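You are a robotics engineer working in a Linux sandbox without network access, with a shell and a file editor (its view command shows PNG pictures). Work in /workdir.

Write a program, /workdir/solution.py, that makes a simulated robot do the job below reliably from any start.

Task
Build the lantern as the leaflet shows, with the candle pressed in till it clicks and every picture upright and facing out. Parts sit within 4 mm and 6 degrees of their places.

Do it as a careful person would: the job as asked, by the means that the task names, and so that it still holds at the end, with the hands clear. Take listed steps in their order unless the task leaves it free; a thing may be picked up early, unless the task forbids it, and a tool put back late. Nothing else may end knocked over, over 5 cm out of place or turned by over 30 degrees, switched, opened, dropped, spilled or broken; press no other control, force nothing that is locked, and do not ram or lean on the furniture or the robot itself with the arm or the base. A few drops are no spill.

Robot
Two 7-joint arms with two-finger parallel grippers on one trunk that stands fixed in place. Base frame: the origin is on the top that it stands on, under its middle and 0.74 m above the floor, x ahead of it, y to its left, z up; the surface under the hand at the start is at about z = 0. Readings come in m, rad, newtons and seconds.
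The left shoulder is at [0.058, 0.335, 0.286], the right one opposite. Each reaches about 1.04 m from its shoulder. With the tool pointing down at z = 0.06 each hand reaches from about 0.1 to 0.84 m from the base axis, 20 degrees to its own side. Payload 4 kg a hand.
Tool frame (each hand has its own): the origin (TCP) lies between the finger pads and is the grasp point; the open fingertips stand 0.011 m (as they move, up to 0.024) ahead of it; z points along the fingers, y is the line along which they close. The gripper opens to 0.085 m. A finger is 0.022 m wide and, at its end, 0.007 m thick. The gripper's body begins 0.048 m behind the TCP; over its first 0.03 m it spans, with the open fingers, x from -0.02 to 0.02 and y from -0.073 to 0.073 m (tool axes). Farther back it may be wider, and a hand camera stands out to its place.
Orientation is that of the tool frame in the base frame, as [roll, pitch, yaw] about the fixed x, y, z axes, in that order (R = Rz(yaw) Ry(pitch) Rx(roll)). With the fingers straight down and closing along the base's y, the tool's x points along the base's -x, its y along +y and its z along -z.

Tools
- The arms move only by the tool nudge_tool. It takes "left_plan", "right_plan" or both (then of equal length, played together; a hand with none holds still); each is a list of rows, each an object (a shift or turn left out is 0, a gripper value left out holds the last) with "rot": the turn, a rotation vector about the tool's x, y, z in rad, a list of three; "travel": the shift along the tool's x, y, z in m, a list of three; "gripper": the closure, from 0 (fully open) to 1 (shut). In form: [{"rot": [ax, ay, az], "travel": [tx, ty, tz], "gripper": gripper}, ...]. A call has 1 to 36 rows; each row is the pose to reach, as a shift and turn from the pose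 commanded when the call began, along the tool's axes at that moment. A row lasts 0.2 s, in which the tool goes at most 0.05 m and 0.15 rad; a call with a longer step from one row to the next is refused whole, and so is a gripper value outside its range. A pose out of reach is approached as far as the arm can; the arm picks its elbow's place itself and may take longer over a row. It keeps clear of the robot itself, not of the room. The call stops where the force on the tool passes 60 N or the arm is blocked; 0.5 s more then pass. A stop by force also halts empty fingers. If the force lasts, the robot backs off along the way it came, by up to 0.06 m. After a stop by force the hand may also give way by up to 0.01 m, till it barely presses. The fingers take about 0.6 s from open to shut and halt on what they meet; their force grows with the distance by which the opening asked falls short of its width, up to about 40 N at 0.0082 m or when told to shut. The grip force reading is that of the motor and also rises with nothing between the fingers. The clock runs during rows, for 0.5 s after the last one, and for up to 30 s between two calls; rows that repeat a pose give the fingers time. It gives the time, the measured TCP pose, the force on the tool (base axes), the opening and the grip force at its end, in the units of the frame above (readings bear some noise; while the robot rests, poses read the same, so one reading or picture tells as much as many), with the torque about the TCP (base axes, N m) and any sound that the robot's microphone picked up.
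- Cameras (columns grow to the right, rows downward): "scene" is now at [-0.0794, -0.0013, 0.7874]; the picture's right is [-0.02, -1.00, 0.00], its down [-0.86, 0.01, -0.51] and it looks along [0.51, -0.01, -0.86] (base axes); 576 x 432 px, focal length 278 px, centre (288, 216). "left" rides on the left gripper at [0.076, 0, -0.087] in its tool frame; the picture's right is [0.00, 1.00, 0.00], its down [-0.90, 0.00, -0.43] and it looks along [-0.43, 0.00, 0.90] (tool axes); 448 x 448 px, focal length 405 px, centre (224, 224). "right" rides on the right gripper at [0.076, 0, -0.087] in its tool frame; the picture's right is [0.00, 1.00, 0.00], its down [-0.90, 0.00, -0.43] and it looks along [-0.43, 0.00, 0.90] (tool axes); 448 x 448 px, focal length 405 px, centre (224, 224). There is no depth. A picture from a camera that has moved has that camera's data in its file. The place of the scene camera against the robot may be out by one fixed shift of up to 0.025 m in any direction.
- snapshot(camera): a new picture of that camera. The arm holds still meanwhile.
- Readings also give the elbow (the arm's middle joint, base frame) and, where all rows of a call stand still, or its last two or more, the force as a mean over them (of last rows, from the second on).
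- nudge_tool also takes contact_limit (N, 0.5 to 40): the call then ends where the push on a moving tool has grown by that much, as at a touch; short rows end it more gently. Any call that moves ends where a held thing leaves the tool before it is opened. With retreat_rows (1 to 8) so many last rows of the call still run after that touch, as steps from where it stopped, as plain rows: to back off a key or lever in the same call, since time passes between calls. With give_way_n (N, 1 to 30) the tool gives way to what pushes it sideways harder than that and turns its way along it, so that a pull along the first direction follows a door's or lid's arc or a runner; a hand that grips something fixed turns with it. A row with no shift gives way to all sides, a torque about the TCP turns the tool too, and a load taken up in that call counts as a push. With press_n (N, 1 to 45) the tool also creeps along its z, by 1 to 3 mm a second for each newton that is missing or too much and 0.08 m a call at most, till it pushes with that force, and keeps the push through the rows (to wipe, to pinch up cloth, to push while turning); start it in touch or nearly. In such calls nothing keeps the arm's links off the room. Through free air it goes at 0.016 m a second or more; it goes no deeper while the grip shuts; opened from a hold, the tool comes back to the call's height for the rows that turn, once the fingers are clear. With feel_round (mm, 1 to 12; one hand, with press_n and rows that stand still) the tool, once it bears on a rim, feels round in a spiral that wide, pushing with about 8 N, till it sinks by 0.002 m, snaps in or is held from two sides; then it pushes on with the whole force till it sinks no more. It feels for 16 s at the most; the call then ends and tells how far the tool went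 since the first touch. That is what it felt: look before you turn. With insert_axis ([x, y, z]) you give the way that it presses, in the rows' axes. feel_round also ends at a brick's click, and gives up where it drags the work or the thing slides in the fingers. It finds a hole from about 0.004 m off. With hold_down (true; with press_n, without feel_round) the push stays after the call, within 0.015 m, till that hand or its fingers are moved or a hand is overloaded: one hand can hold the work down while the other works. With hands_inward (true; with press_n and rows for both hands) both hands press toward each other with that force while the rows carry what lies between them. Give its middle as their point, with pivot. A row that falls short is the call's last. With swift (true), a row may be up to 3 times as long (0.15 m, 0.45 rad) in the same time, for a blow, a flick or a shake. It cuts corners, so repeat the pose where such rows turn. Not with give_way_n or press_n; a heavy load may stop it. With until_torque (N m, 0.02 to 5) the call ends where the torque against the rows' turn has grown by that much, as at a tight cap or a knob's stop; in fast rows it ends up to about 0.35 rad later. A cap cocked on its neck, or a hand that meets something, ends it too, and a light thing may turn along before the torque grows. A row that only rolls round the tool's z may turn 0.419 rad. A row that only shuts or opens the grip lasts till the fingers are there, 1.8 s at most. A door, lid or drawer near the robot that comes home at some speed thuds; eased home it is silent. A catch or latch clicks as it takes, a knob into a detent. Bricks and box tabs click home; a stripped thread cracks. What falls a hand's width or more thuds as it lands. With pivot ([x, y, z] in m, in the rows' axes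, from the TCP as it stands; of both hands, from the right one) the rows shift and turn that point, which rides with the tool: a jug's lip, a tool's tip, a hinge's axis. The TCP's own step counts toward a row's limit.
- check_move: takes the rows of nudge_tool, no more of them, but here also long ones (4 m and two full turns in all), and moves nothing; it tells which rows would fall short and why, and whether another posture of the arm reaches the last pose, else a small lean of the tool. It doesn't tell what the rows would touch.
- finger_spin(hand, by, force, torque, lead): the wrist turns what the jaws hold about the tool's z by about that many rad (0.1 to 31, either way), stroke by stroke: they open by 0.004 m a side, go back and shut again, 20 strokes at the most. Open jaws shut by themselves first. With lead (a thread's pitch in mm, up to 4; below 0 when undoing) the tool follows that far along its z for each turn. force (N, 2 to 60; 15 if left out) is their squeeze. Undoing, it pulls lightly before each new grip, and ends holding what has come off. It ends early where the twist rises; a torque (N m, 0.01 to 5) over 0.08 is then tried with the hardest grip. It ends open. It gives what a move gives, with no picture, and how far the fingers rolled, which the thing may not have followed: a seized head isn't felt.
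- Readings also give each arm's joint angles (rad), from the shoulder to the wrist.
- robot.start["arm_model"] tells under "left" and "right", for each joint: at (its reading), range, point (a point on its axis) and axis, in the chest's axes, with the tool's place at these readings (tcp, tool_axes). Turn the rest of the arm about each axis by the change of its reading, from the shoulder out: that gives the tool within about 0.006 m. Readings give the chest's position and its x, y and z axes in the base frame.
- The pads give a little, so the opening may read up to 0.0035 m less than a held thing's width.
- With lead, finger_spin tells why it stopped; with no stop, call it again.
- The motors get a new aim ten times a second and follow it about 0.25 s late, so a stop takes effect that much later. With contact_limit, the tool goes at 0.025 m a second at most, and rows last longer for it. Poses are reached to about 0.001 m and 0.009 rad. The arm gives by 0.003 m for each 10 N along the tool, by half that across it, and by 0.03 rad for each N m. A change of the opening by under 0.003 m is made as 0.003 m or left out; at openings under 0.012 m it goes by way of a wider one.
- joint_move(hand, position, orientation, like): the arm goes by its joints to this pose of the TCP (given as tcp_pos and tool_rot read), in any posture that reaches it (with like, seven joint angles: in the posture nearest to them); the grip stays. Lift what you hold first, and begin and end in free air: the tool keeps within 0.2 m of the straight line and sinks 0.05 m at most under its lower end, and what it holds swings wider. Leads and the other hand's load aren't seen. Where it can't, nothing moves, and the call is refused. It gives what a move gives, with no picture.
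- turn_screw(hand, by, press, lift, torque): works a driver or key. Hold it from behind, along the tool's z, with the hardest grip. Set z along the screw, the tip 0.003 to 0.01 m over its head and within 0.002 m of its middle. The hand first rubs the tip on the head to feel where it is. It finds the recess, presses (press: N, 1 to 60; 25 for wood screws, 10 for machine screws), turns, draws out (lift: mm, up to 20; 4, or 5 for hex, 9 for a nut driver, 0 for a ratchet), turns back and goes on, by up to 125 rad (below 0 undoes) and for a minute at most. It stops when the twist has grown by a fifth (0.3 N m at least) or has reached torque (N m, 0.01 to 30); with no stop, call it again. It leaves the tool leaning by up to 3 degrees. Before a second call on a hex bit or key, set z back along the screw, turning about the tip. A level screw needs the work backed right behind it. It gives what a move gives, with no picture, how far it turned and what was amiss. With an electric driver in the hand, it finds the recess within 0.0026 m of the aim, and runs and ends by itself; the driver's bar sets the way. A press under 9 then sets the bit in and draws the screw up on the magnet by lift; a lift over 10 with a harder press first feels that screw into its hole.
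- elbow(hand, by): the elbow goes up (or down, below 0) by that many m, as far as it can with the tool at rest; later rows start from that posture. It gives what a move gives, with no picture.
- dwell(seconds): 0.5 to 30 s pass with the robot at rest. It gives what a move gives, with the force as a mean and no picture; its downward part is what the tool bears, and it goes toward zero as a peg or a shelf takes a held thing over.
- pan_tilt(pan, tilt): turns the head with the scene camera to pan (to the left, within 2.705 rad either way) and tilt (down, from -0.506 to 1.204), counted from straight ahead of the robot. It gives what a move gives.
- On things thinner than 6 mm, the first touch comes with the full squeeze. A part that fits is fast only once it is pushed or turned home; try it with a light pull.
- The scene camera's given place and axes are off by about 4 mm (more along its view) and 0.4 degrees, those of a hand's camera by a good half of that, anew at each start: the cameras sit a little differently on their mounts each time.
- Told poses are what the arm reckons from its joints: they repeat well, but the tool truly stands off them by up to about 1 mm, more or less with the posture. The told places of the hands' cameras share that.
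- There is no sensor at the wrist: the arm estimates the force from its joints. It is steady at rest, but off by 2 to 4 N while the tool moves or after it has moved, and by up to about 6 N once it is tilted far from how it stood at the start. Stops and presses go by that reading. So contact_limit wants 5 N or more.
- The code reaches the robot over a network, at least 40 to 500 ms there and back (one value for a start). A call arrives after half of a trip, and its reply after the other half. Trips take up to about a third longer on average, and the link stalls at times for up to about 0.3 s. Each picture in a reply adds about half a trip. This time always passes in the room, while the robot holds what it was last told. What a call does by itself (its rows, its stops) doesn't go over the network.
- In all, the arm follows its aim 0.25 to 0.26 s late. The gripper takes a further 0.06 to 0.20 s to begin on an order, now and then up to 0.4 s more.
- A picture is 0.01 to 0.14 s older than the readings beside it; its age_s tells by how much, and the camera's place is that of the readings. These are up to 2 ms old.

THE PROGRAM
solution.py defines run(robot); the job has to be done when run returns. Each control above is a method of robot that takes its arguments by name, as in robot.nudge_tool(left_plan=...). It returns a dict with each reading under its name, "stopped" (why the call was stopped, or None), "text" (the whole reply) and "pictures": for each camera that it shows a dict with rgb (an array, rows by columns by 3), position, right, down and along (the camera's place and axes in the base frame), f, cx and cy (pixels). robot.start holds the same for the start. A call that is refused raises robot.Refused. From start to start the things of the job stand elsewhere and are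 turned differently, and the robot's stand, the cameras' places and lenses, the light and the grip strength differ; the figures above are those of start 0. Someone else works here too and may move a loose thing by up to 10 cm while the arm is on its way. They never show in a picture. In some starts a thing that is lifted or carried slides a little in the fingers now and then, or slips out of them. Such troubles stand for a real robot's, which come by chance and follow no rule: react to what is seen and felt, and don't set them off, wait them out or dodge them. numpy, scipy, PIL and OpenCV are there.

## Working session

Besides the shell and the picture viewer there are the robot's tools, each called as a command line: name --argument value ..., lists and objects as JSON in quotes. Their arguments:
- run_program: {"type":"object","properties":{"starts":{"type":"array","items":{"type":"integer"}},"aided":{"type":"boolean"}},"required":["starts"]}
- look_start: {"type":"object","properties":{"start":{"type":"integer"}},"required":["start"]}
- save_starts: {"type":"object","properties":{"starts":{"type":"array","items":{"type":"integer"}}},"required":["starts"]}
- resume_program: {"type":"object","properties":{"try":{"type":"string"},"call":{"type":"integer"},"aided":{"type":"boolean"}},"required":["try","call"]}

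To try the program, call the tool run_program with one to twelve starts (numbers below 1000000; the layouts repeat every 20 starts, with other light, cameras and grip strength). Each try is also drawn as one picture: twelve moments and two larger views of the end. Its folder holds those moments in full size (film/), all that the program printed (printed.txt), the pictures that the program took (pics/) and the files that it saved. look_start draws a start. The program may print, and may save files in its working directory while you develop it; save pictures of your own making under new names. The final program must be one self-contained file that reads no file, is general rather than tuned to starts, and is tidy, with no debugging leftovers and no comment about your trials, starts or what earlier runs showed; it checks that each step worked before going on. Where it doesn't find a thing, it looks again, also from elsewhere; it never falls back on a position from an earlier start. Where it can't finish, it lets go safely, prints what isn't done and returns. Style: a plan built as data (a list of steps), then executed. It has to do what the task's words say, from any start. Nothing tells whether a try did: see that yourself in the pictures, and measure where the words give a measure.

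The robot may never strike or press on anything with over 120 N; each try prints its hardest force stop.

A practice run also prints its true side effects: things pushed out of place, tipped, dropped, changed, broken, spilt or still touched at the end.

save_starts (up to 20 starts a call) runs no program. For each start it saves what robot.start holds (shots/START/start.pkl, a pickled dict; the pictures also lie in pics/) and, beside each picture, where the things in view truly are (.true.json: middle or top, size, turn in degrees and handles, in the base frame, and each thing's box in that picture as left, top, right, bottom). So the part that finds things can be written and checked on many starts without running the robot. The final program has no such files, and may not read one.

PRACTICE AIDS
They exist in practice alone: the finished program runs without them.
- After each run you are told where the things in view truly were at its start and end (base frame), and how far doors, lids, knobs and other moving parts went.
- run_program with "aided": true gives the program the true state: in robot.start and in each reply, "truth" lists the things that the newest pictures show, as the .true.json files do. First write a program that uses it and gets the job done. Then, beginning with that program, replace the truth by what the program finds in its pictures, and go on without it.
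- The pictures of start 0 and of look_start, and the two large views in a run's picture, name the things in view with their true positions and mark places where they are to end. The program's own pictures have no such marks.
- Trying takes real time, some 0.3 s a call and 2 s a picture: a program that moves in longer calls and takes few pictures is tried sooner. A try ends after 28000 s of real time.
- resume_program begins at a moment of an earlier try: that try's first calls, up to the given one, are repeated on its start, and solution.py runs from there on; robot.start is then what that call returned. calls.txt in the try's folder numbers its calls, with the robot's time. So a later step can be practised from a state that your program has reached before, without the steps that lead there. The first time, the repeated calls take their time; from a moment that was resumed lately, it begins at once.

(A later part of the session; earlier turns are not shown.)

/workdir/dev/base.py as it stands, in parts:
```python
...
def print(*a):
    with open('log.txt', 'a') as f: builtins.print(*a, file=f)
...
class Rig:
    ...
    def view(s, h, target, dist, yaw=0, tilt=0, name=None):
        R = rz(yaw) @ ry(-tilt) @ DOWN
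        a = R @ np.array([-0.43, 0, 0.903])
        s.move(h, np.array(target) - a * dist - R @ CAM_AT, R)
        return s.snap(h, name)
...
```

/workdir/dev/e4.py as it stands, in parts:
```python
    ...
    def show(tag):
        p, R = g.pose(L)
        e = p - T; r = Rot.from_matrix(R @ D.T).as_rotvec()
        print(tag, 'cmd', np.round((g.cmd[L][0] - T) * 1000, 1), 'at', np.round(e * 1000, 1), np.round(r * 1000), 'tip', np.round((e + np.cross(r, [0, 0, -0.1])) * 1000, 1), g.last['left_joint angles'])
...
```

View /workdir/tmp/z1.png

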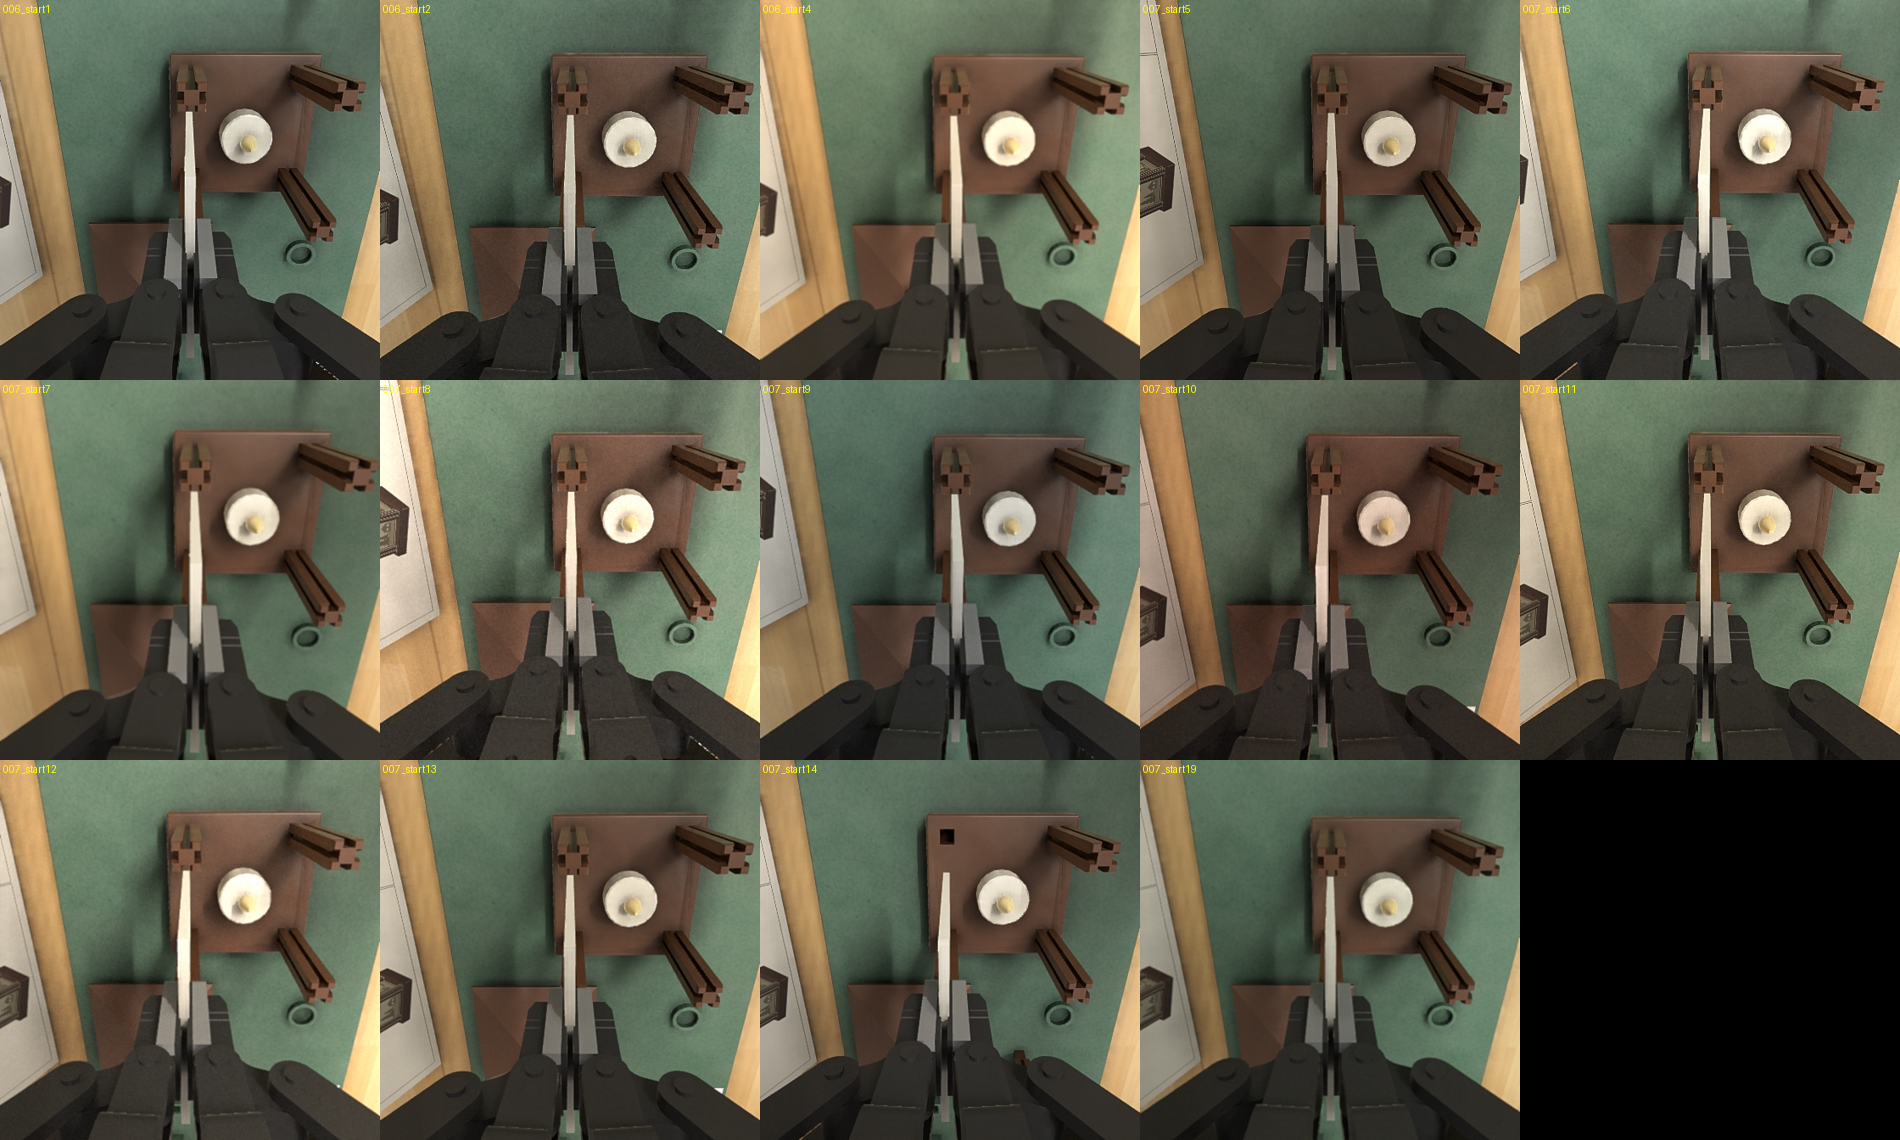

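View /workdir/tmp/z2.png

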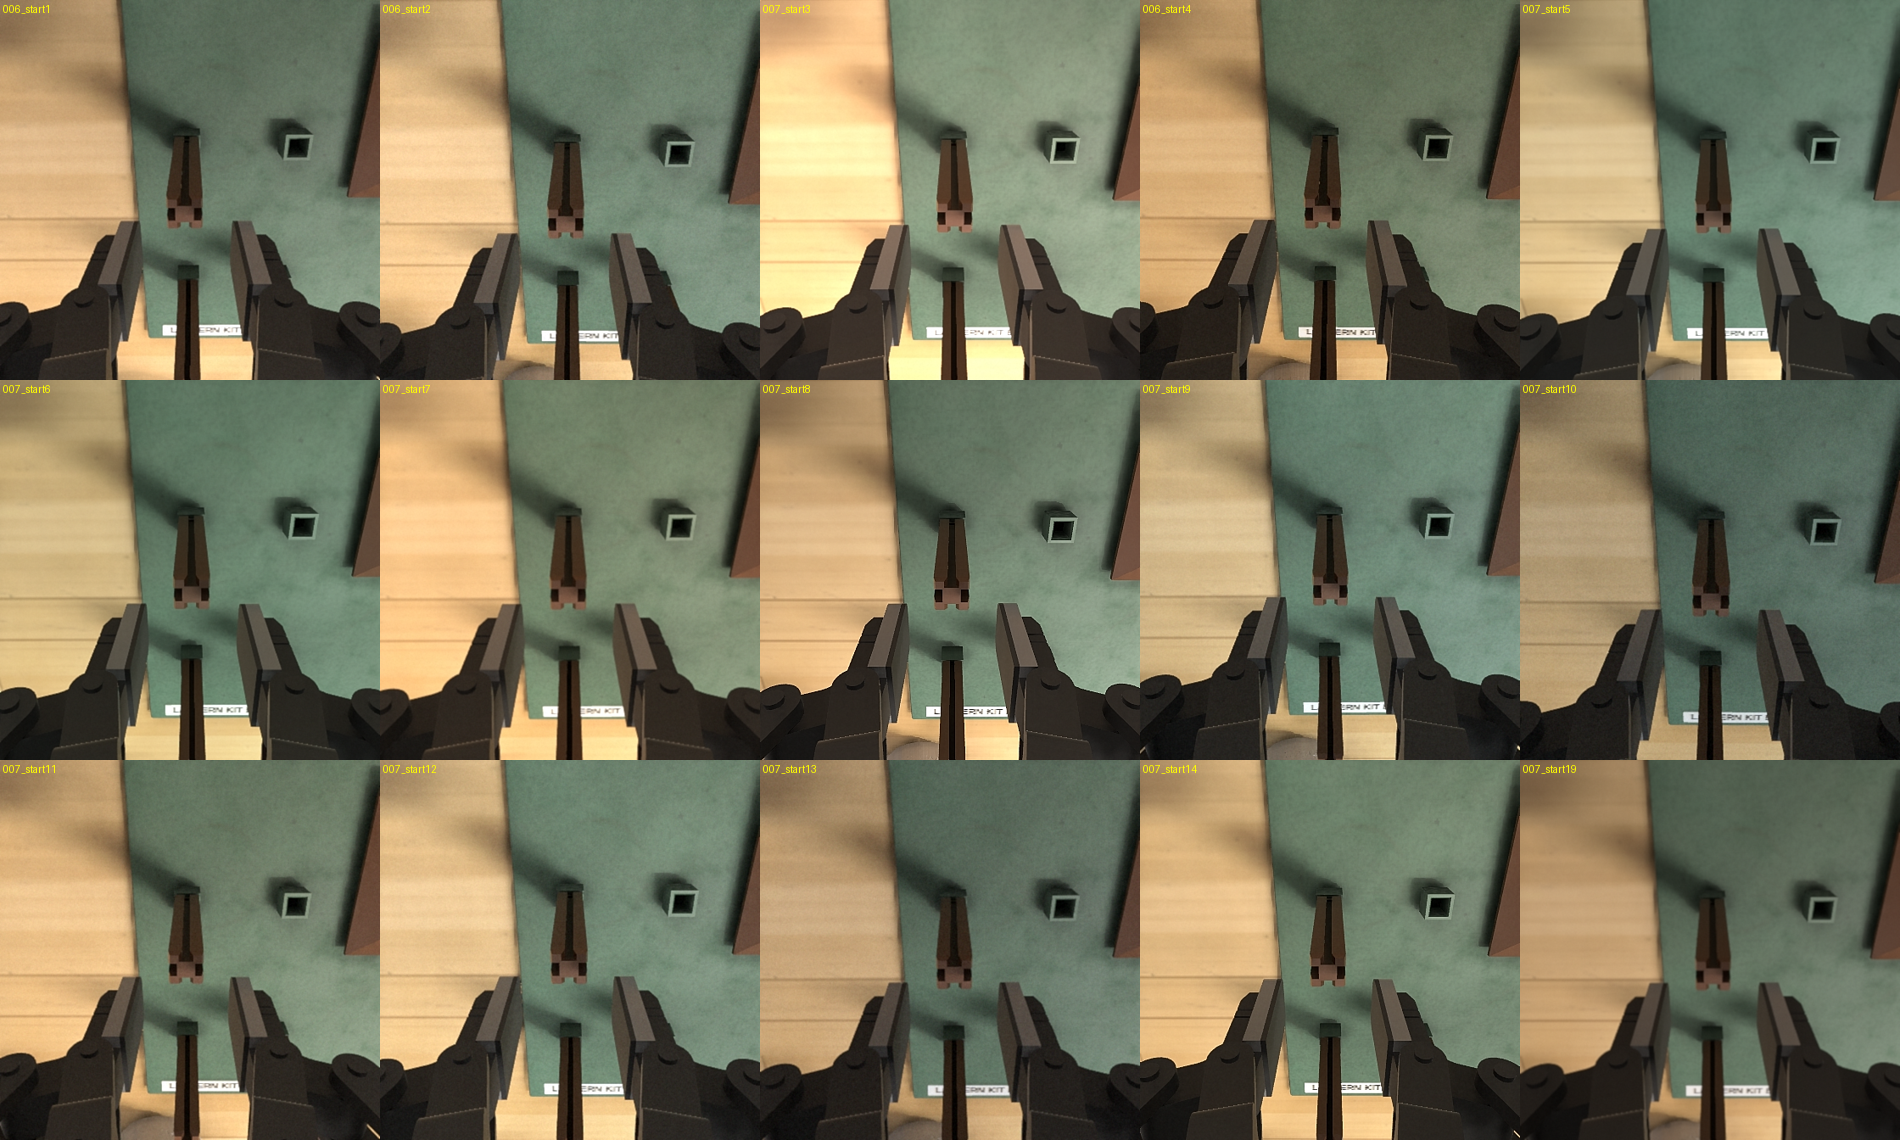

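View /workdir/tmp/z.png

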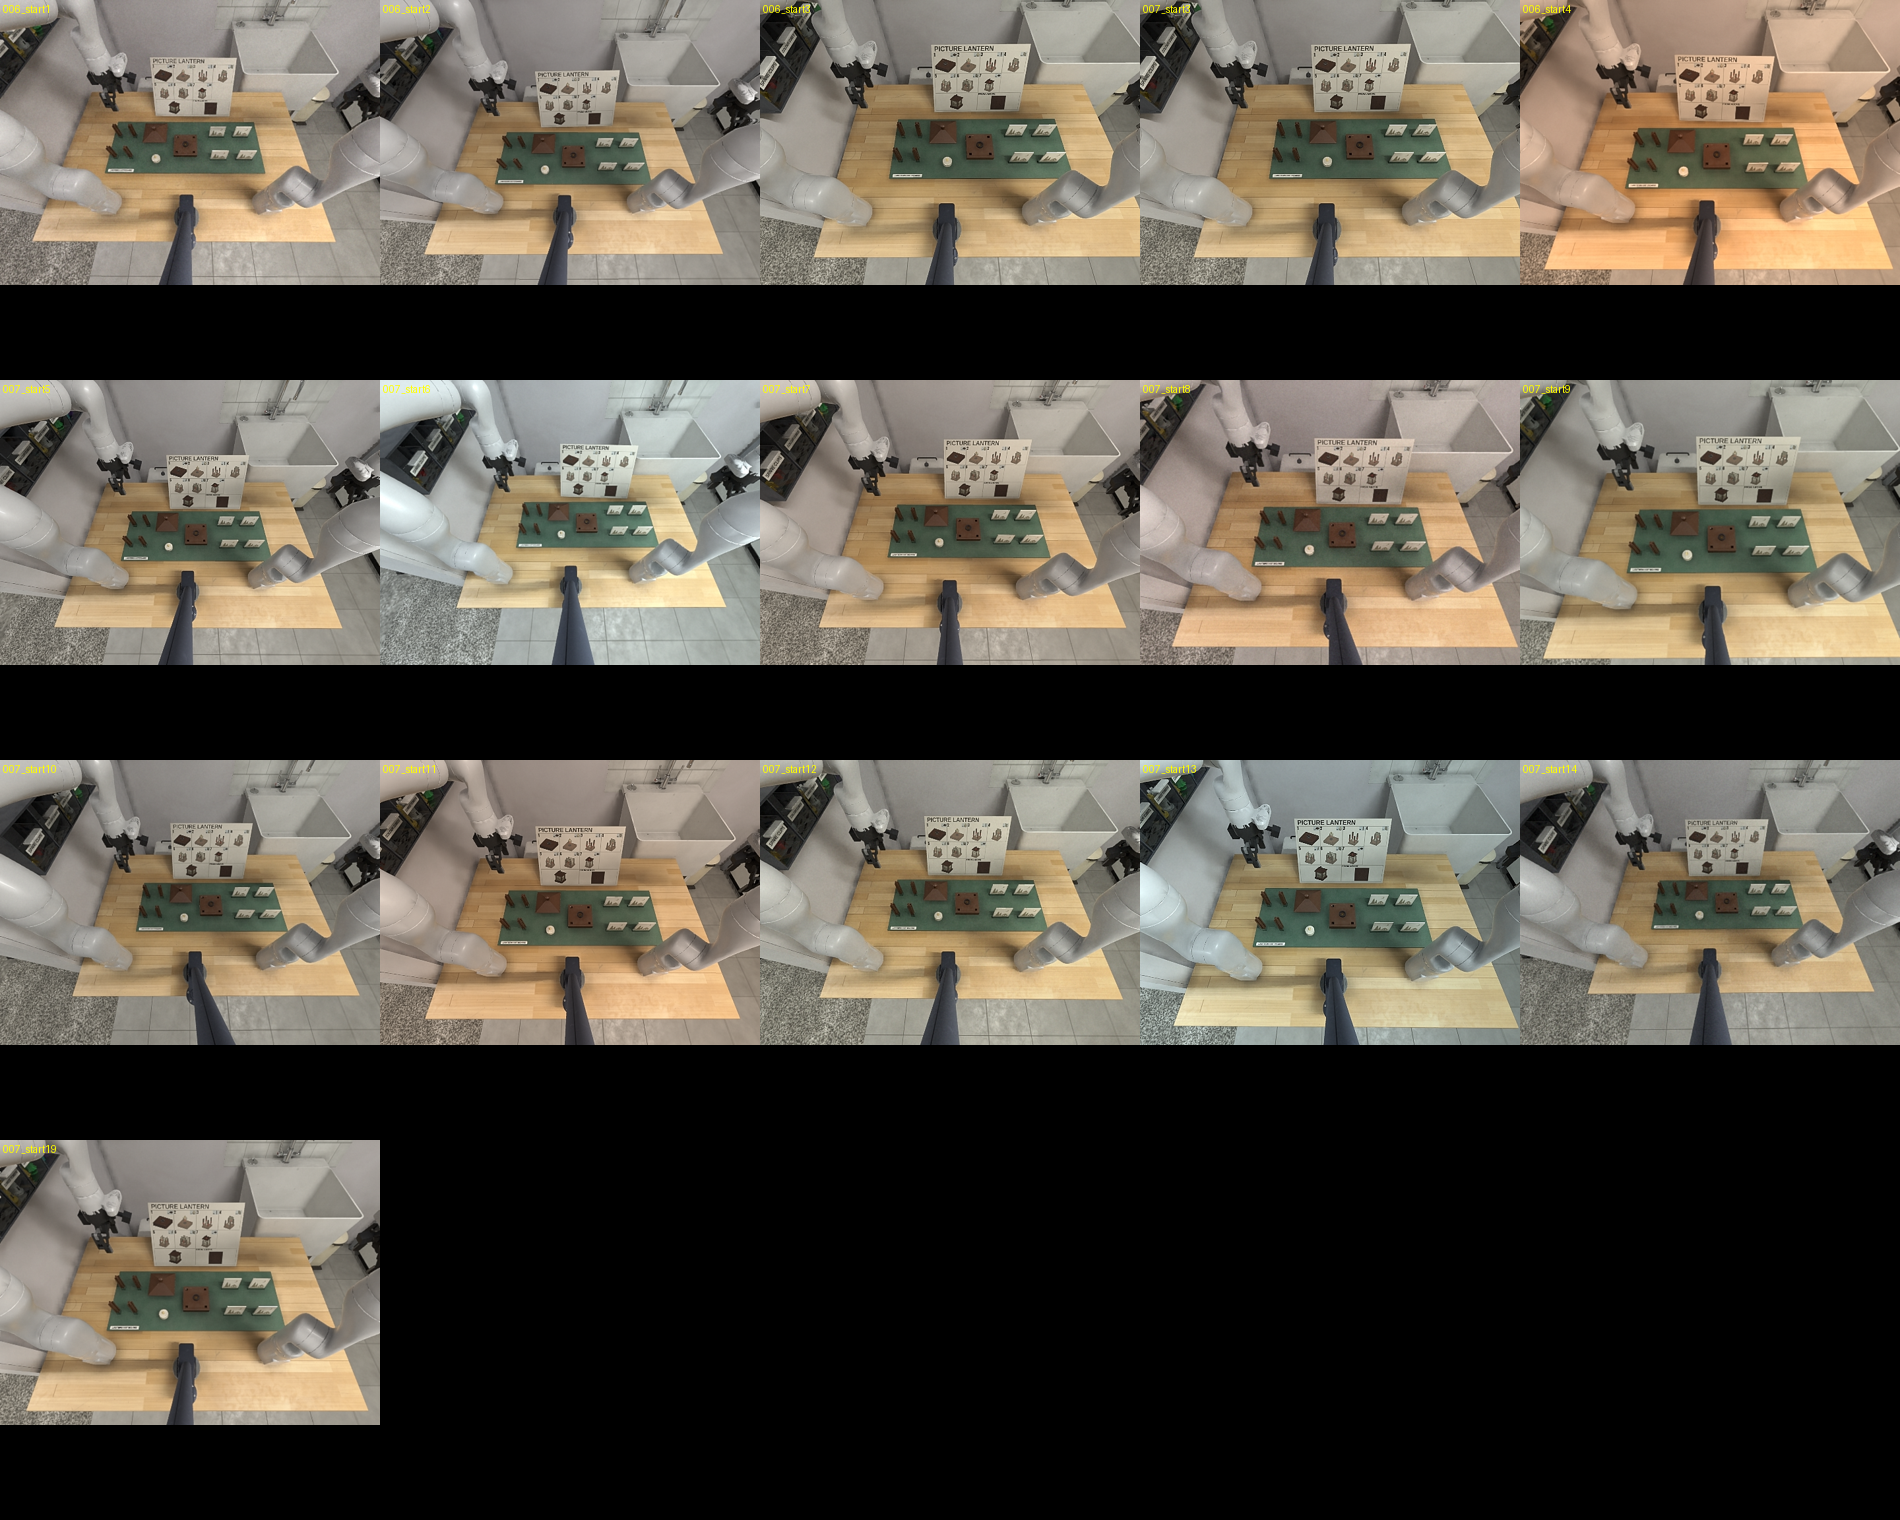

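```bash
cd /workdir; cat > dev/zoom.py <<'EOF'
import sys
from PIL import Image, ImageDraw
import numpy as np
items=sys.argv[1:]
S=620
W=Image.new('RGB',(S*3,S*((len(items)+2)//3)))
for k,it in enumerate(items):
    f,x,y,s=it.split(',');x,y,s=int(x),int(y),int(s)
    im=Image.open('/workdir/runs/'+f.replace(':','/v_')+'.png').convert('RGB').crop((x-s//2,y-s//2,x+s//2,y+s//2)).resize((S,S),Image.BICUBIC)
    a=(np.array(im)/255.)**0.7
    im=Image.fromarray((a*255).astype('uint8'))
    ImageDraw.Draw(im).text((3,3),it,fill=(255,255,0))
    W.paste(im,(k%3*S,k//3*S))
W.save('/workdir/tmp/z.png')
EOF
python dev/zoom.py 007_start8:1post_at,224,280,240 007_start8:1post_lift,224,280,240 007_start8:1post_near,224,210,140 007_start8:0candle_hover,100,130,140 007_start8:0candle_near,224,230,140 007_start8:9roof_near,224,230,140 007_start8:5panel_hover,390,110,120 007_start8:cal_left0,224,180,100 007_start8:5panel_lift,224,150,160
```

```text
(no output)
```

View /workdir/tmp/z.png

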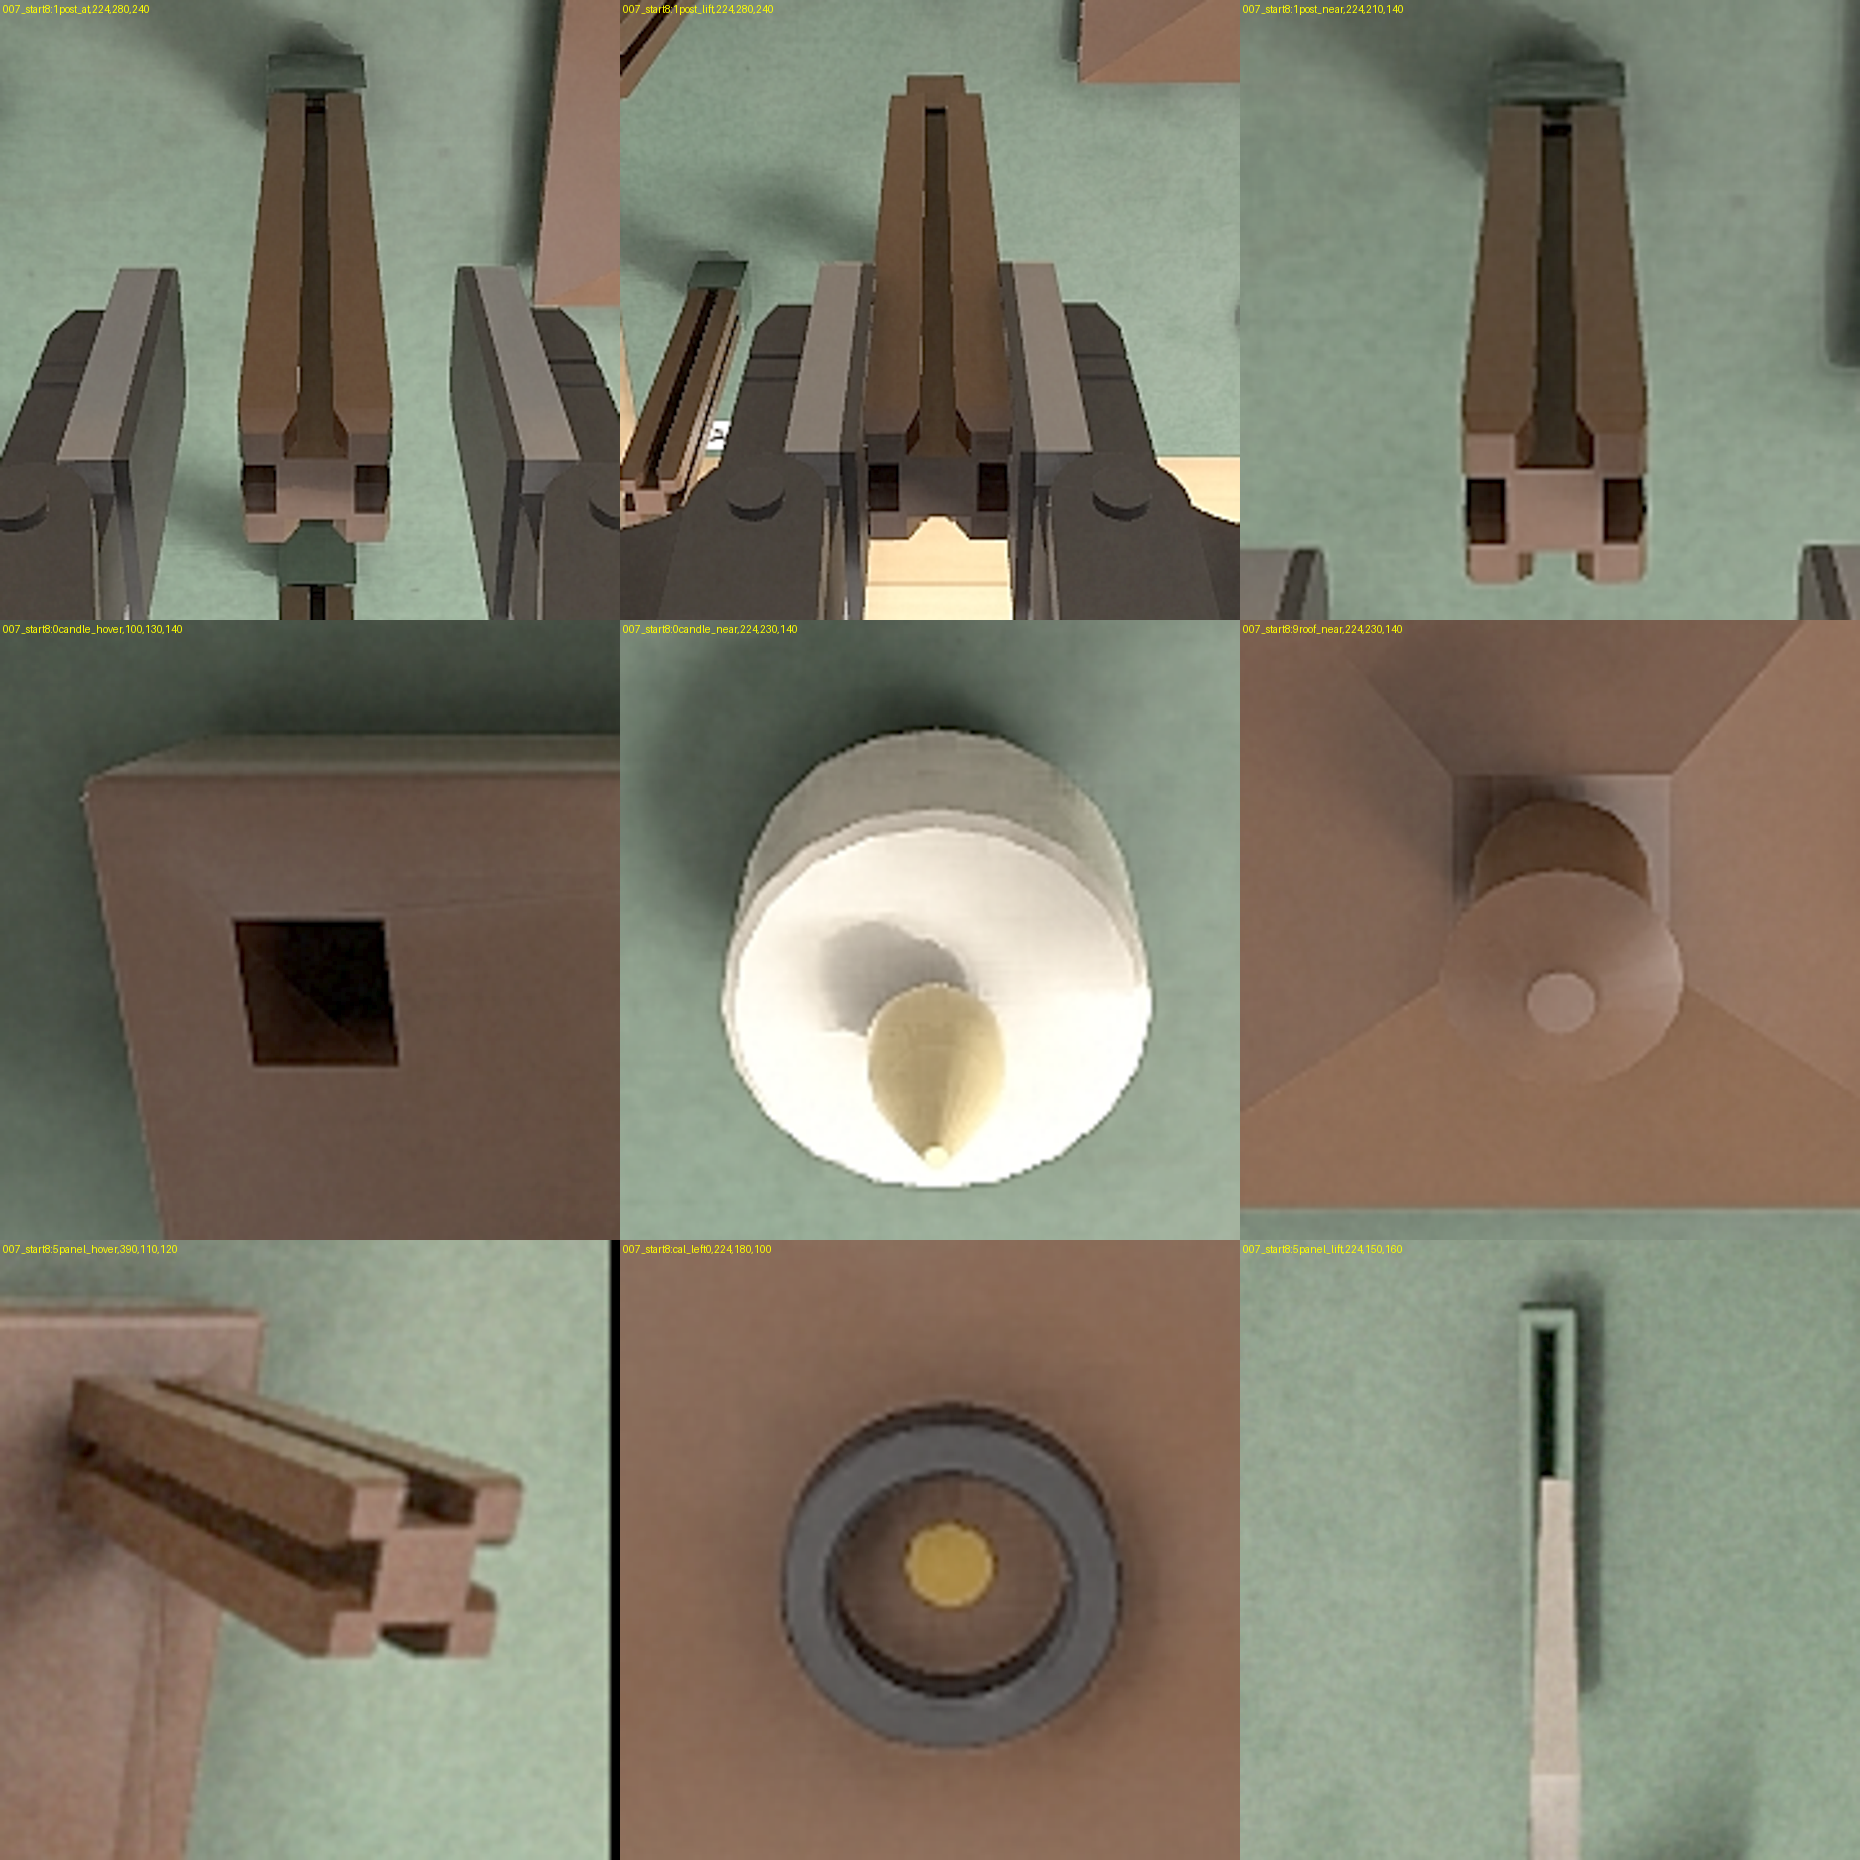

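```bash
mkdir -p /workdir/src; cd /workdir; cat > src/a_geom.py <<'EOF'
import itertools
from dataclasses import dataclass, field

import cv2
import numpy as np
from scipy.spatial import ConvexHull
from scipy.spatial.transform import Rotation

PI = np.pi
MM = 0.001
QUARTERS = (0.0, PI / 2, PI, -PI / 2)


# ---------------------------------------------------------------- poses (4 x 4 matrices)

def shift(x=0.0, y=0.0, z=0.0):
    T = np.eye(4)
    T[:3, 3] = x, y, z
    return T


def turn(x=0.0, y=0.0, z=0.0):
    T = np.eye(4)
    T[:3, :3] = cv2.Rodrigues(np.array([x, y, z], float))[0]
    return T


def twist(v):
    return shift(*v[:3]) @ turn(*v[3:])


def inv(T):
    return np.linalg.inv(T)


def apply(T, points):
    return points @ T[:3, :3].T + T[:3, 3]


def rotvec(T):
    return Rotation.from_matrix(T[:3, :3]).as_rotvec()


def placed(T, position):
    """The orientation of T at another position."""
    T = T.copy()
    T[:3, 3] = position
    return T


def norm(v):
    return np.linalg.norm(v, axis=-1)


# ---------------------------------------------------------------- shapes (sizes in mm)

def slab(x0, x1, y0, y1, z):
    return [(x0, y0, z), (x1, y0, z), (x1, y1, z), (x0, y1, z)]


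def square(half, z, x=0.0, y=0.0):
    return slab(x - half, x + half, y - half, y + half, z)


def circle(radius, z, sides=24):
    angles = np.arange(sides) * 2 * PI / sides
    return [(radius * np.cos(a), radius * np.sin(a), z) for a in angles]


def box(x0, x1, y0, y1, z0, z1):
    return slab(x0, x1, y0, y1, z0) + slab(x0, x1, y0, y1, z1)


def lathe(*profile):
    return [p for radius, z in profile for p in circle(radius, z)]


def fourfold(points):
    return [apply(turn(z=a), np.array(points, float)) for a in QUARTERS]


class Shape:
    """A union of convex solids, with lines drawn on it, sampled along its edges."""

    def __init__(self, solids, lines=(), plain=(), spacing=2.0):
        self.corners = [np.array(s, float) * MM for s in (*solids, *plain)]
        hulls = [ConvexHull(c) for c in self.corners]
        self.planes = [np.unique(h.equations.round(7), axis=0) for h in hulls]
        edges = []
        for hull in hulls[:len(solids)]:
            for i, others in enumerate(hull.neighbors):
                for j in others[others > i]:
                    n1, n2 = hull.equations[i, :3], hull.equations[j, :3]
                    a, b = hull.points[np.intersect1d(hull.simplices[i], hull.simplices[j])]
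                    if n1 @ n2 < 0.9999:
                        edges.append((a, b, n1, n2 if n1 @ n2 > 0.8 else -n1))
        up = np.array([0.0, 0.0, 1.0])
        for line in lines:
            ring = np.array(line, float) * MM
            edges += [(a, b, up, -up) for a, b in zip(ring, np.roll(ring, 1, 0))]
        rows = []
        for a, b, n1, n2 in edges:
            count = max(1, int(norm(b - a) / (spacing * MM)))
            rows += [(a + (b - a) * (k + 0.5) / count, (b - a) / count, n1, n2) for k in range(count)]
        self.points, self.runs, self.left, self.right = np.array(rows).reshape(-1, 4, 3).transpose(1, 0, 2)
        every = np.vstack(self.corners)
        self.middle = (every.min(0) + every.max(0)) / 2
        self.radius = norm(every - self.middle).max()

    def hides(self, eye, points):
        """Which sight lines from the eye to the points pass through the shape."""
        hidden = np.zeros(len(points), bool)
        rays = points - eye
        for planes in self.planes:
            out = planes[:, :3] @ eye + planes[:, 3] + 0.02 * MM
            rate = rays @ planes[:, :3].T
            cross = -out / np.where(np.abs(rate) < 1e-12, 1e-12, rate)
            enter = np.where(rate < -1e-12, cross, 0.0).max(1)
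            leave = np.where(rate < -1e-12, 1.0, cross).min(1)
            hidden |= enter < np.minimum(leave, 1.0)
        return hidden

    def distance(self, points):
        """A lower bound of each point's distance from the shape, below 0 inside it."""
        return np.min([(points @ p[:, :3].T + p[:, 3]).max(1) for p in self.planes], axis=0)
EOF
cat > src/b_models.py <<'EOF'


HOLE = 42.5
BASE = Shape(
    [], plain=[box(-57.5, 57.5, -57.5, 57.5, 0, 26), lathe((15, 26), (15, 34))],
    lines=[square(57.7, 26), circle(15.2, 34), circle(11, 34), *fourfold(square(5.8, 26, HOLE, HOLE))])
POST = Shape(
    fourfold(slab(2, 8, 2, 8, 18) + slab(2, 8, 2, 8, 104) + slab(3.2, 7.4, 3.2, 7.4, 108))
    + [square(5, 0) + square(5, 18)], plain=[square(4, 18) + square(4, 108)])
PANEL = Shape([box(-1.5, 1.5, -37.5, 37.5, 0, 88)])
CANDLE = Shape([lathe((19, 8), (19, 28), (18, 29)), lathe((10.5, 0), (10.5, 8)),
                lathe((3, 29), (5.5, 37), (1, 52))])
ROOF = Shape([square(61, 8) + square(61, 11) + square(11, 41)],
             plain=[square(56, 0) + square(56, 8), lathe((8, 41), (8, 55)), lathe((11, 56), (11, 61), (3, 67))], spacing=3)


def fingertip(opening):
    """How far the fingertips stand ahead of the TCP."""
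    return 0.057 * np.sqrt(1 - ((opening / 2 - 0.005) / 0.057) ** 2) - 0.033


def gripper(opening):
    """The solids of a gripper in its tool frame: pads, links, body, wrist and camera."""
    w, tip = opening / 2 / MM, fingertip(opening) / MM
    pad = np.array(box(-11, 11, w, w + 7.5, tip - 38, tip))
    link = np.array(slab(-14, 14, w + 7, w + 13, tip - 17) + slab(-14, 14, w, w + 21, tip - 38)
                    + slab(-20, 20, w, w + 31, tip - 50) + slab(-20, 20, 5, 68, -80))
    fingers = [part * [1, side, 1] for part in (pad, link) for side in (1, -1)]
    return fingers + [box(-20, 20, -45, 45, -80, -48), lathe((47, -300), (47, -80)), box(40, 96, -24, 24, -125, -78)]
EOF
cat > src/c_vision.py <<'EOF'


# ---------------------------------------------------------------- seeing

class View:
    """One picture with its camera's pose and the things known to stand in it."""

    def __init__(self, picture, mount, tool=None, opening=None):
        self.told = np.eye(4)
        axes = np.array([picture[k] for k in ("right", "down", "along")]).T
        self.told[:3, :3] = Rotation.from_matrix(axes).as_matrix()
        self.told[:3, 3] = picture["position"]
        self.camera = self.told @ mount
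        self.f, self.centre = picture["f"], np.array([picture["cx"], picture["cy"]]) - 0.5
        self.rgb = cv2.GaussianBlur(np.asarray(picture["rgb"], np.float32), (0, 0), 0.8)
        self.size = np.array(self.rgb.shape[1::-1])
        self.contrast = self.rgb @ np.float32([[0.3, 1.5, 0], [0.4, -1.5, 0.7], [0.3, 0, -0.7]])
        self.tool = tool
        self.fingers = [] if tool is None else [(Shape([], plain=gripper(opening)[:4]), tool)]

    def pixels(self, seen):
        """The pixels of points given in the camera's frame."""
        return self.f * seen[..., :2] / np.maximum(seen[..., 2:], 1e-3) + self.centre

    def project(self, points):
        return self.pixels(apply(inv(self.camera), points))

    def ground(self, pixel, height):
        """Where the sight line through a pixel meets a level plane."""
        ray = self.camera[:3, :3] @ np.append((np.asarray(pixel) - self.centre) / self.f, 1.0)
        return self.camera[:3, 3] + ray * (height - self.camera[2, 3]) / ray[2]

    def visible(self, shape, T, others):
        """The numbers of the shape's edge samples that this picture should show."""
        eye = (inv(T) @ self.camera)[:3, 3]
        sight = eye - shape.points
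        outline = (sight * shape.left).sum(1) * (sight * shape.right).sum(1) < 0
        pixels = self.project(apply(T, shape.points))
        keep = np.flatnonzero(outline & (pixels > 4).all(1) & (pixels < self.size - 5).all(1))
        for other, pose in [(shape, T), *self.fingers, *others]:
            local = inv(pose)
            keep = keep[~other.hides(apply(local, self.camera[:3, 3]), apply(local @ T, shape.points[keep]))]
        return keep

    def match(self, shape, keep, M, reach):
        """Find the picture's edge beside each sample; M is the shape's pose in the camera."""
        at = self.pixels(apply(M, shape.points[keep]))
        run = self.pixels(apply(M, shape.points[keep] + shape.runs[keep])) - at
        length = norm(run) + 1e-9
        across = run[:, ::-1] * [1, -1] / length[:, None]
        steps = np.arange(-reach - 1, reach + 1.1, 0.5)
        profile = 0
        for along in (-0.3, 0.0, 0.3):
            grid = np.float32((at + along * run)[:, None] + steps[:, None] * across[:, None])
            profile = profile + cv2.remap(self.contrast, grid, None, cv2.INTER_CUBIC,
                                          borderMode=cv2.BORDER_REPLICATE) / 3
        slope = norm(profile[:, 2:] - profile[:, :-2])
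        before, here, after, steps = slope[:, :-2], slope[:, 1:-1], slope[:, 2:], steps[2:-2]
        merit = np.sqrt(here) * ((here >= before) & (here > after)) * np.exp(-(steps / reach) ** 2)
        pick = np.arange(len(at)), merit.argmax(1)
        before, here, after = before[pick], here[pick], after[pick]
        offset = steps[pick[1]] + 0.25 * (after - before) / np.maximum(2 * here - before - after, 1e-6)
        length = np.minimum(length, 4.0) / 4
        weight = (merit[pick] > 0) * np.clip((here - 2) / 6, 0, 1) * length
        return at + np.clip(offset, -reach, reach)[:, None] * across, across, weight, length


def adjust(shape, views, in_camera, spread, kept, reaches):
    """Find the numbers x, expected within spread, that lay the shape's edges on the pictures' edges.

    in_camera(x, view) is the shape's pose in that camera. Also gives the share of edges found.
    """
    spread = np.array(spread, float)
    x = np.zeros(len(spread))
    used = [(view, keep) for view, keep in zip(views, kept) if len(keep) > 8]
    if not used:
        return x, 0.0
    for reach in reaches:
        found = [view.match(shape, keep, in_camera(x * spread, view), reach) for view, keep in used]
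        target, across, weight, length = map(np.concatenate, zip(*found))

        def miss(x):
            at = [view.pixels(apply(in_camera(x * spread, view), shape.points[keep])) for view, keep in used]
            return ((np.vstack(at) - target) * across).sum(1)

        error = miss(x)
        slopes = np.stack([miss(x + 0.01 * e) - error for e in np.eye(len(x))], 1) / 0.01
        step = np.zeros(len(x))
        for scale in np.geomspace(reach / 2, 0.3 + reach / 10, 6):
            trust = weight / (1 + ((error + slopes @ step) / scale) ** 2) ** 2
            step = -np.linalg.solve(slopes.T * trust @ slopes + np.eye(len(x)), slopes.T @ (trust * error) + x)
        x += step
    return x * spread, float(weight @ (np.abs(miss(x)) < 0.8) / length.sum())


def fit(shape, views, T, spread, others=(), reaches=(5, 3, 2, 2)):
    """Refine a pose from pictures; spread holds the doubt in shift and turn along the shape's axes."""
    x, share = adjust(shape, views, lambda x, view: inv(view.camera) @ T @ twist(x), spread,
                      [view.visible(shape, T, others) for view in views], reaches)
    return T @ twist(x), share
EOF
cat > dev/lib.py <<'EOF'
import glob, pickle, sys, os
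for f in sorted(glob.glob('/workdir/src/[a-c]_*.py')): exec(compile(open(f).read(), f, 'exec'))
from PIL import Image, ImageDraw
np.set_printoptions(precision=3, suppress=True, linewidth=200)
RUNS = sorted([d for d in glob.glob('/workdir/runs/00[67]_*') if os.path.exists(d + '/v_9roof_done.pkl')], key=lambda d: int(d.split('start')[1]))
def load(d, name, mounts=None):
    r = pickle.load(open(f'{d}/v_{name}.pkl', 'rb'))
    (cam, pic), = r['pictures'].items()
    m = (mounts or {}).get(cam, np.eye(4))
    if cam == 'scene': v = View(pic, m)
    else:
        T = np.eye(4); T[:3, :3] = Rotation.from_euler('xyz', r[cam + '_tool_rot']).as_matrix(); T[:3, 3] = r[cam + '_tcp_pos']
        v = View(pic, m, T, r[cam + '_grip_width'])
    v.reply = r; v.cam = cam; v.raw = pic['rgb']
    return v
def truth(v, name, near=None):
    c = [o for o in v.reply.get('truth', []) if name in o['name']]
    if not c: return None
    near = v.tool[:3, 3] if near is None else near
    return min(c, key=lambda o: np.linalg.norm(np.array(o['centre'])[:2] - near[:2]))
def draw(v, items, crop=None, S=620, label=''):
    x, y, s = crop or (224, 224, 448)
    im = Image.fromarray(v.raw).crop((x - s // 2, y - s // 2, x + s // 2, y + s // 2)).resize((S, S), Image.BICUBIC)
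    im = Image.fromarray(((np.array(im) / 255.) ** 0.7 * 255).astype('uint8'))
    d = ImageDraw.Draw(im); k = S / s
    f = lambda p: (p + 0.5 - [x - s // 2, y - s // 2]) * k
    for shape, T, *col in items:
        keep = v.visible(shape, T, [(a[0], a[1]) for a in items if a[1] is not T])
        for p in f(v.project(apply(T, shape.points[keep]))): d.ellipse([p[0] - 1, p[1] - 1, p[0] + 1, p[1] + 1], fill=(col or [(0, 255, 255)])[0])
    d.text((3, 3), label, fill=(255, 255, 0))
    return im
def sheet(ims, cols=3, name='z'):
    S = ims[0].width
    W = Image.new('RGB', (S * cols, ims[0].height * ((len(ims) + cols - 1) // cols)))
    for k, im in enumerate(ims): W.paste(im, (k % cols * S, k // cols * ims[0].height))
    W.save(f'/workdir/tmp/{name}.png')
EOF
cat > dev/t1.py <<'EOF'
exec(open('/workdir/dev/lib.py').read())
import time
out={}
for d in RUNS:
    out[d]={}
    for h in ('left','right'):
        t0=time.time()
        vs=[load(d,f'cal_{h}{k}') for k in range(4)]
        o=truth(vs[0],'base'); T=shift(*o['centre'][:2],0.008)
        each=[fit(BASE,[v],T,[.004,.004,.004,.01,.01,.01],reaches=(10,6,3,2)) for v in vs]
        x,share=adjust(BASE,vs,lambda x,v: inv(v.told@twist(x[:6]))@T@twist(x[6:]),[.003,.003,.003,.005,.005,.005,.01,.01,.0005,.0005,.0005,.05],[v.visible(BASE,T,[]) for v in vs],(10,6,4,3,2,2))
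        out[d][h]=twist(x[:6])
        vs=[load(d,f'cal_{h}{k}',out[d]) for k in range(4)]
        e=np.array([(inv(T)@fit(BASE,[v],T,[.004,.004,.004,.001,.001,.01])[0])[:3,3] for v in vs])*1000
        print(d[-7:],h[0],x*1000,round(share,2),'spread',e.std(0),round(time.time()-t0,1))
pickle.dump(out,open('/workdir/tmp/mounts.pkl','wb'))
EOF
python dev/t1.py
```

```text
Traceback (most recent call last):
  File "/workdir/dev/t1.py", line 8, in <module>
    vs=[load(d,f'cal_{h}{k}') for k in range(4)]
        ~~~~^^^^^^^^^^^^^^^^^
  File "<string>", line 12, in load
KeyError: 'left_tool_rot'
```

```bash
cd /workdir; python -c "
import pickle
r=pickle.load(open('runs/007_start7/v_cal_left0.pkl','rb'))
print(r.keys()); print(r['text'][:600]); print({k:v for k,v in r['pictures']['left'].items() if k!='rgb'})
"; cat runs/007_start7/pics/*left.json | head -c 900; ls runs/007_start7/pics | head -20; head -30 runs/007_start7/calls.txt
```

```text
dict_keys(['stopped', 'text', 'taken', 'truth', 'pictures'])
taken
{'position': array([ 0.2587, -0.09  ,  0.2476]), 'right': array([-0.0011,  1.    ,  0.0044]), 'down': array([ 0.9011, -0.001 ,  0.4335]), 'along': array([ 0.4335,  0.0044, -0.9011]), 'f': 405.4, 'cx': 224.0, 'cy': 224.0, 'age_s': 0.03}
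{"position": [0.3597, 0.147, 0.4175], "right": [-0.0018, 1.0, 0.0004], "down": [0.9024, 0.0015, 0.4308], "along": [0.4308, 0.0012, -0.9024], "f": 405.4, "cx": 224.0, "cy": 224.0, "age_s": 0.051}{"position": [0.2587, -0.09, 0.2476], "right": [-0.0011, 1.0, 0.0044], "down": [0.9011, -0.001, 0.4335], "along": [0.4335, 0.0044, -0.9011], "f": 405.4, "cx": 224.0, "cy": 224.0, "age_s": 0.03}{"position": [0.3349, -0.165, 0.2482], "right": [-1.0, -0.0013, -0.0014], "down": [-0.0018, 0.9038, 0.4278], "along": [0.0007, 0.4278, -0.9038], "f": 405.4, "cx": 224.0, "cy": 224.0, "age_s": 0.051}{"position": [0.4099, -0.0896, 0.2477], "right": [0.0003, -1.0, 0.0025], "down": [-0.9034, 0.0007, 0.4289], "along": [-0.4289, -0.0024, -0.9034], "f": 405.4, "cx": 224.0, "cy": 224.0, "age_s": 0.036}{"position": [0.3344, -0.0146, 0.2484], "right": [1.0, -0.0023, 0.0047], "down": [-0.0041, -0.9039, 0.4276], "along"000_left.json
000_left.png
000_right.json
000_right.png
000_scene.json
000_scene.png
005_scene.json
005_scene.png
007_right.json
007_right.png
010_right.json
010_right.png
013_right.json
013_right.png
015_right.json
015_right.png
019_left.json
019_left.png
022_left.json
022_left.png
1 3.6 s joint_move
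2 8.0 s joint_move
3 9.3 s pan_tilt
4 9.4 s snapshot
5 14.4 s joint_move
6 14.5 s snapshot
7 18.1 s nudge_tool
8 18.2 s snapshot
9 21.7 s nudge_tool
10 21.8 s snapshot
11 25.3 s nudge_tool
12 25.4 s snapshot
13 38.2 s joint_move
14 41.3 s joint_move
15 41.4 s snapshot
16 45.0 s nudge_tool
17 45.1 s snapshot
18 48.6 s nudge_tool
19 48.7 s snapshot
20 52.3 s nudge_tool
21 52.4 s snapshot
22 56.6 s joint_move
23 57.6 s nudge_tool
24 57.8 s snapshot
25 59.5 s nudge_tool
26 59.6 s snapshot
27 61.4 s nudge_tool
28 61.5 s snapshot
29 63.5 s nudge_tool
30 63.6 s snapshot
```

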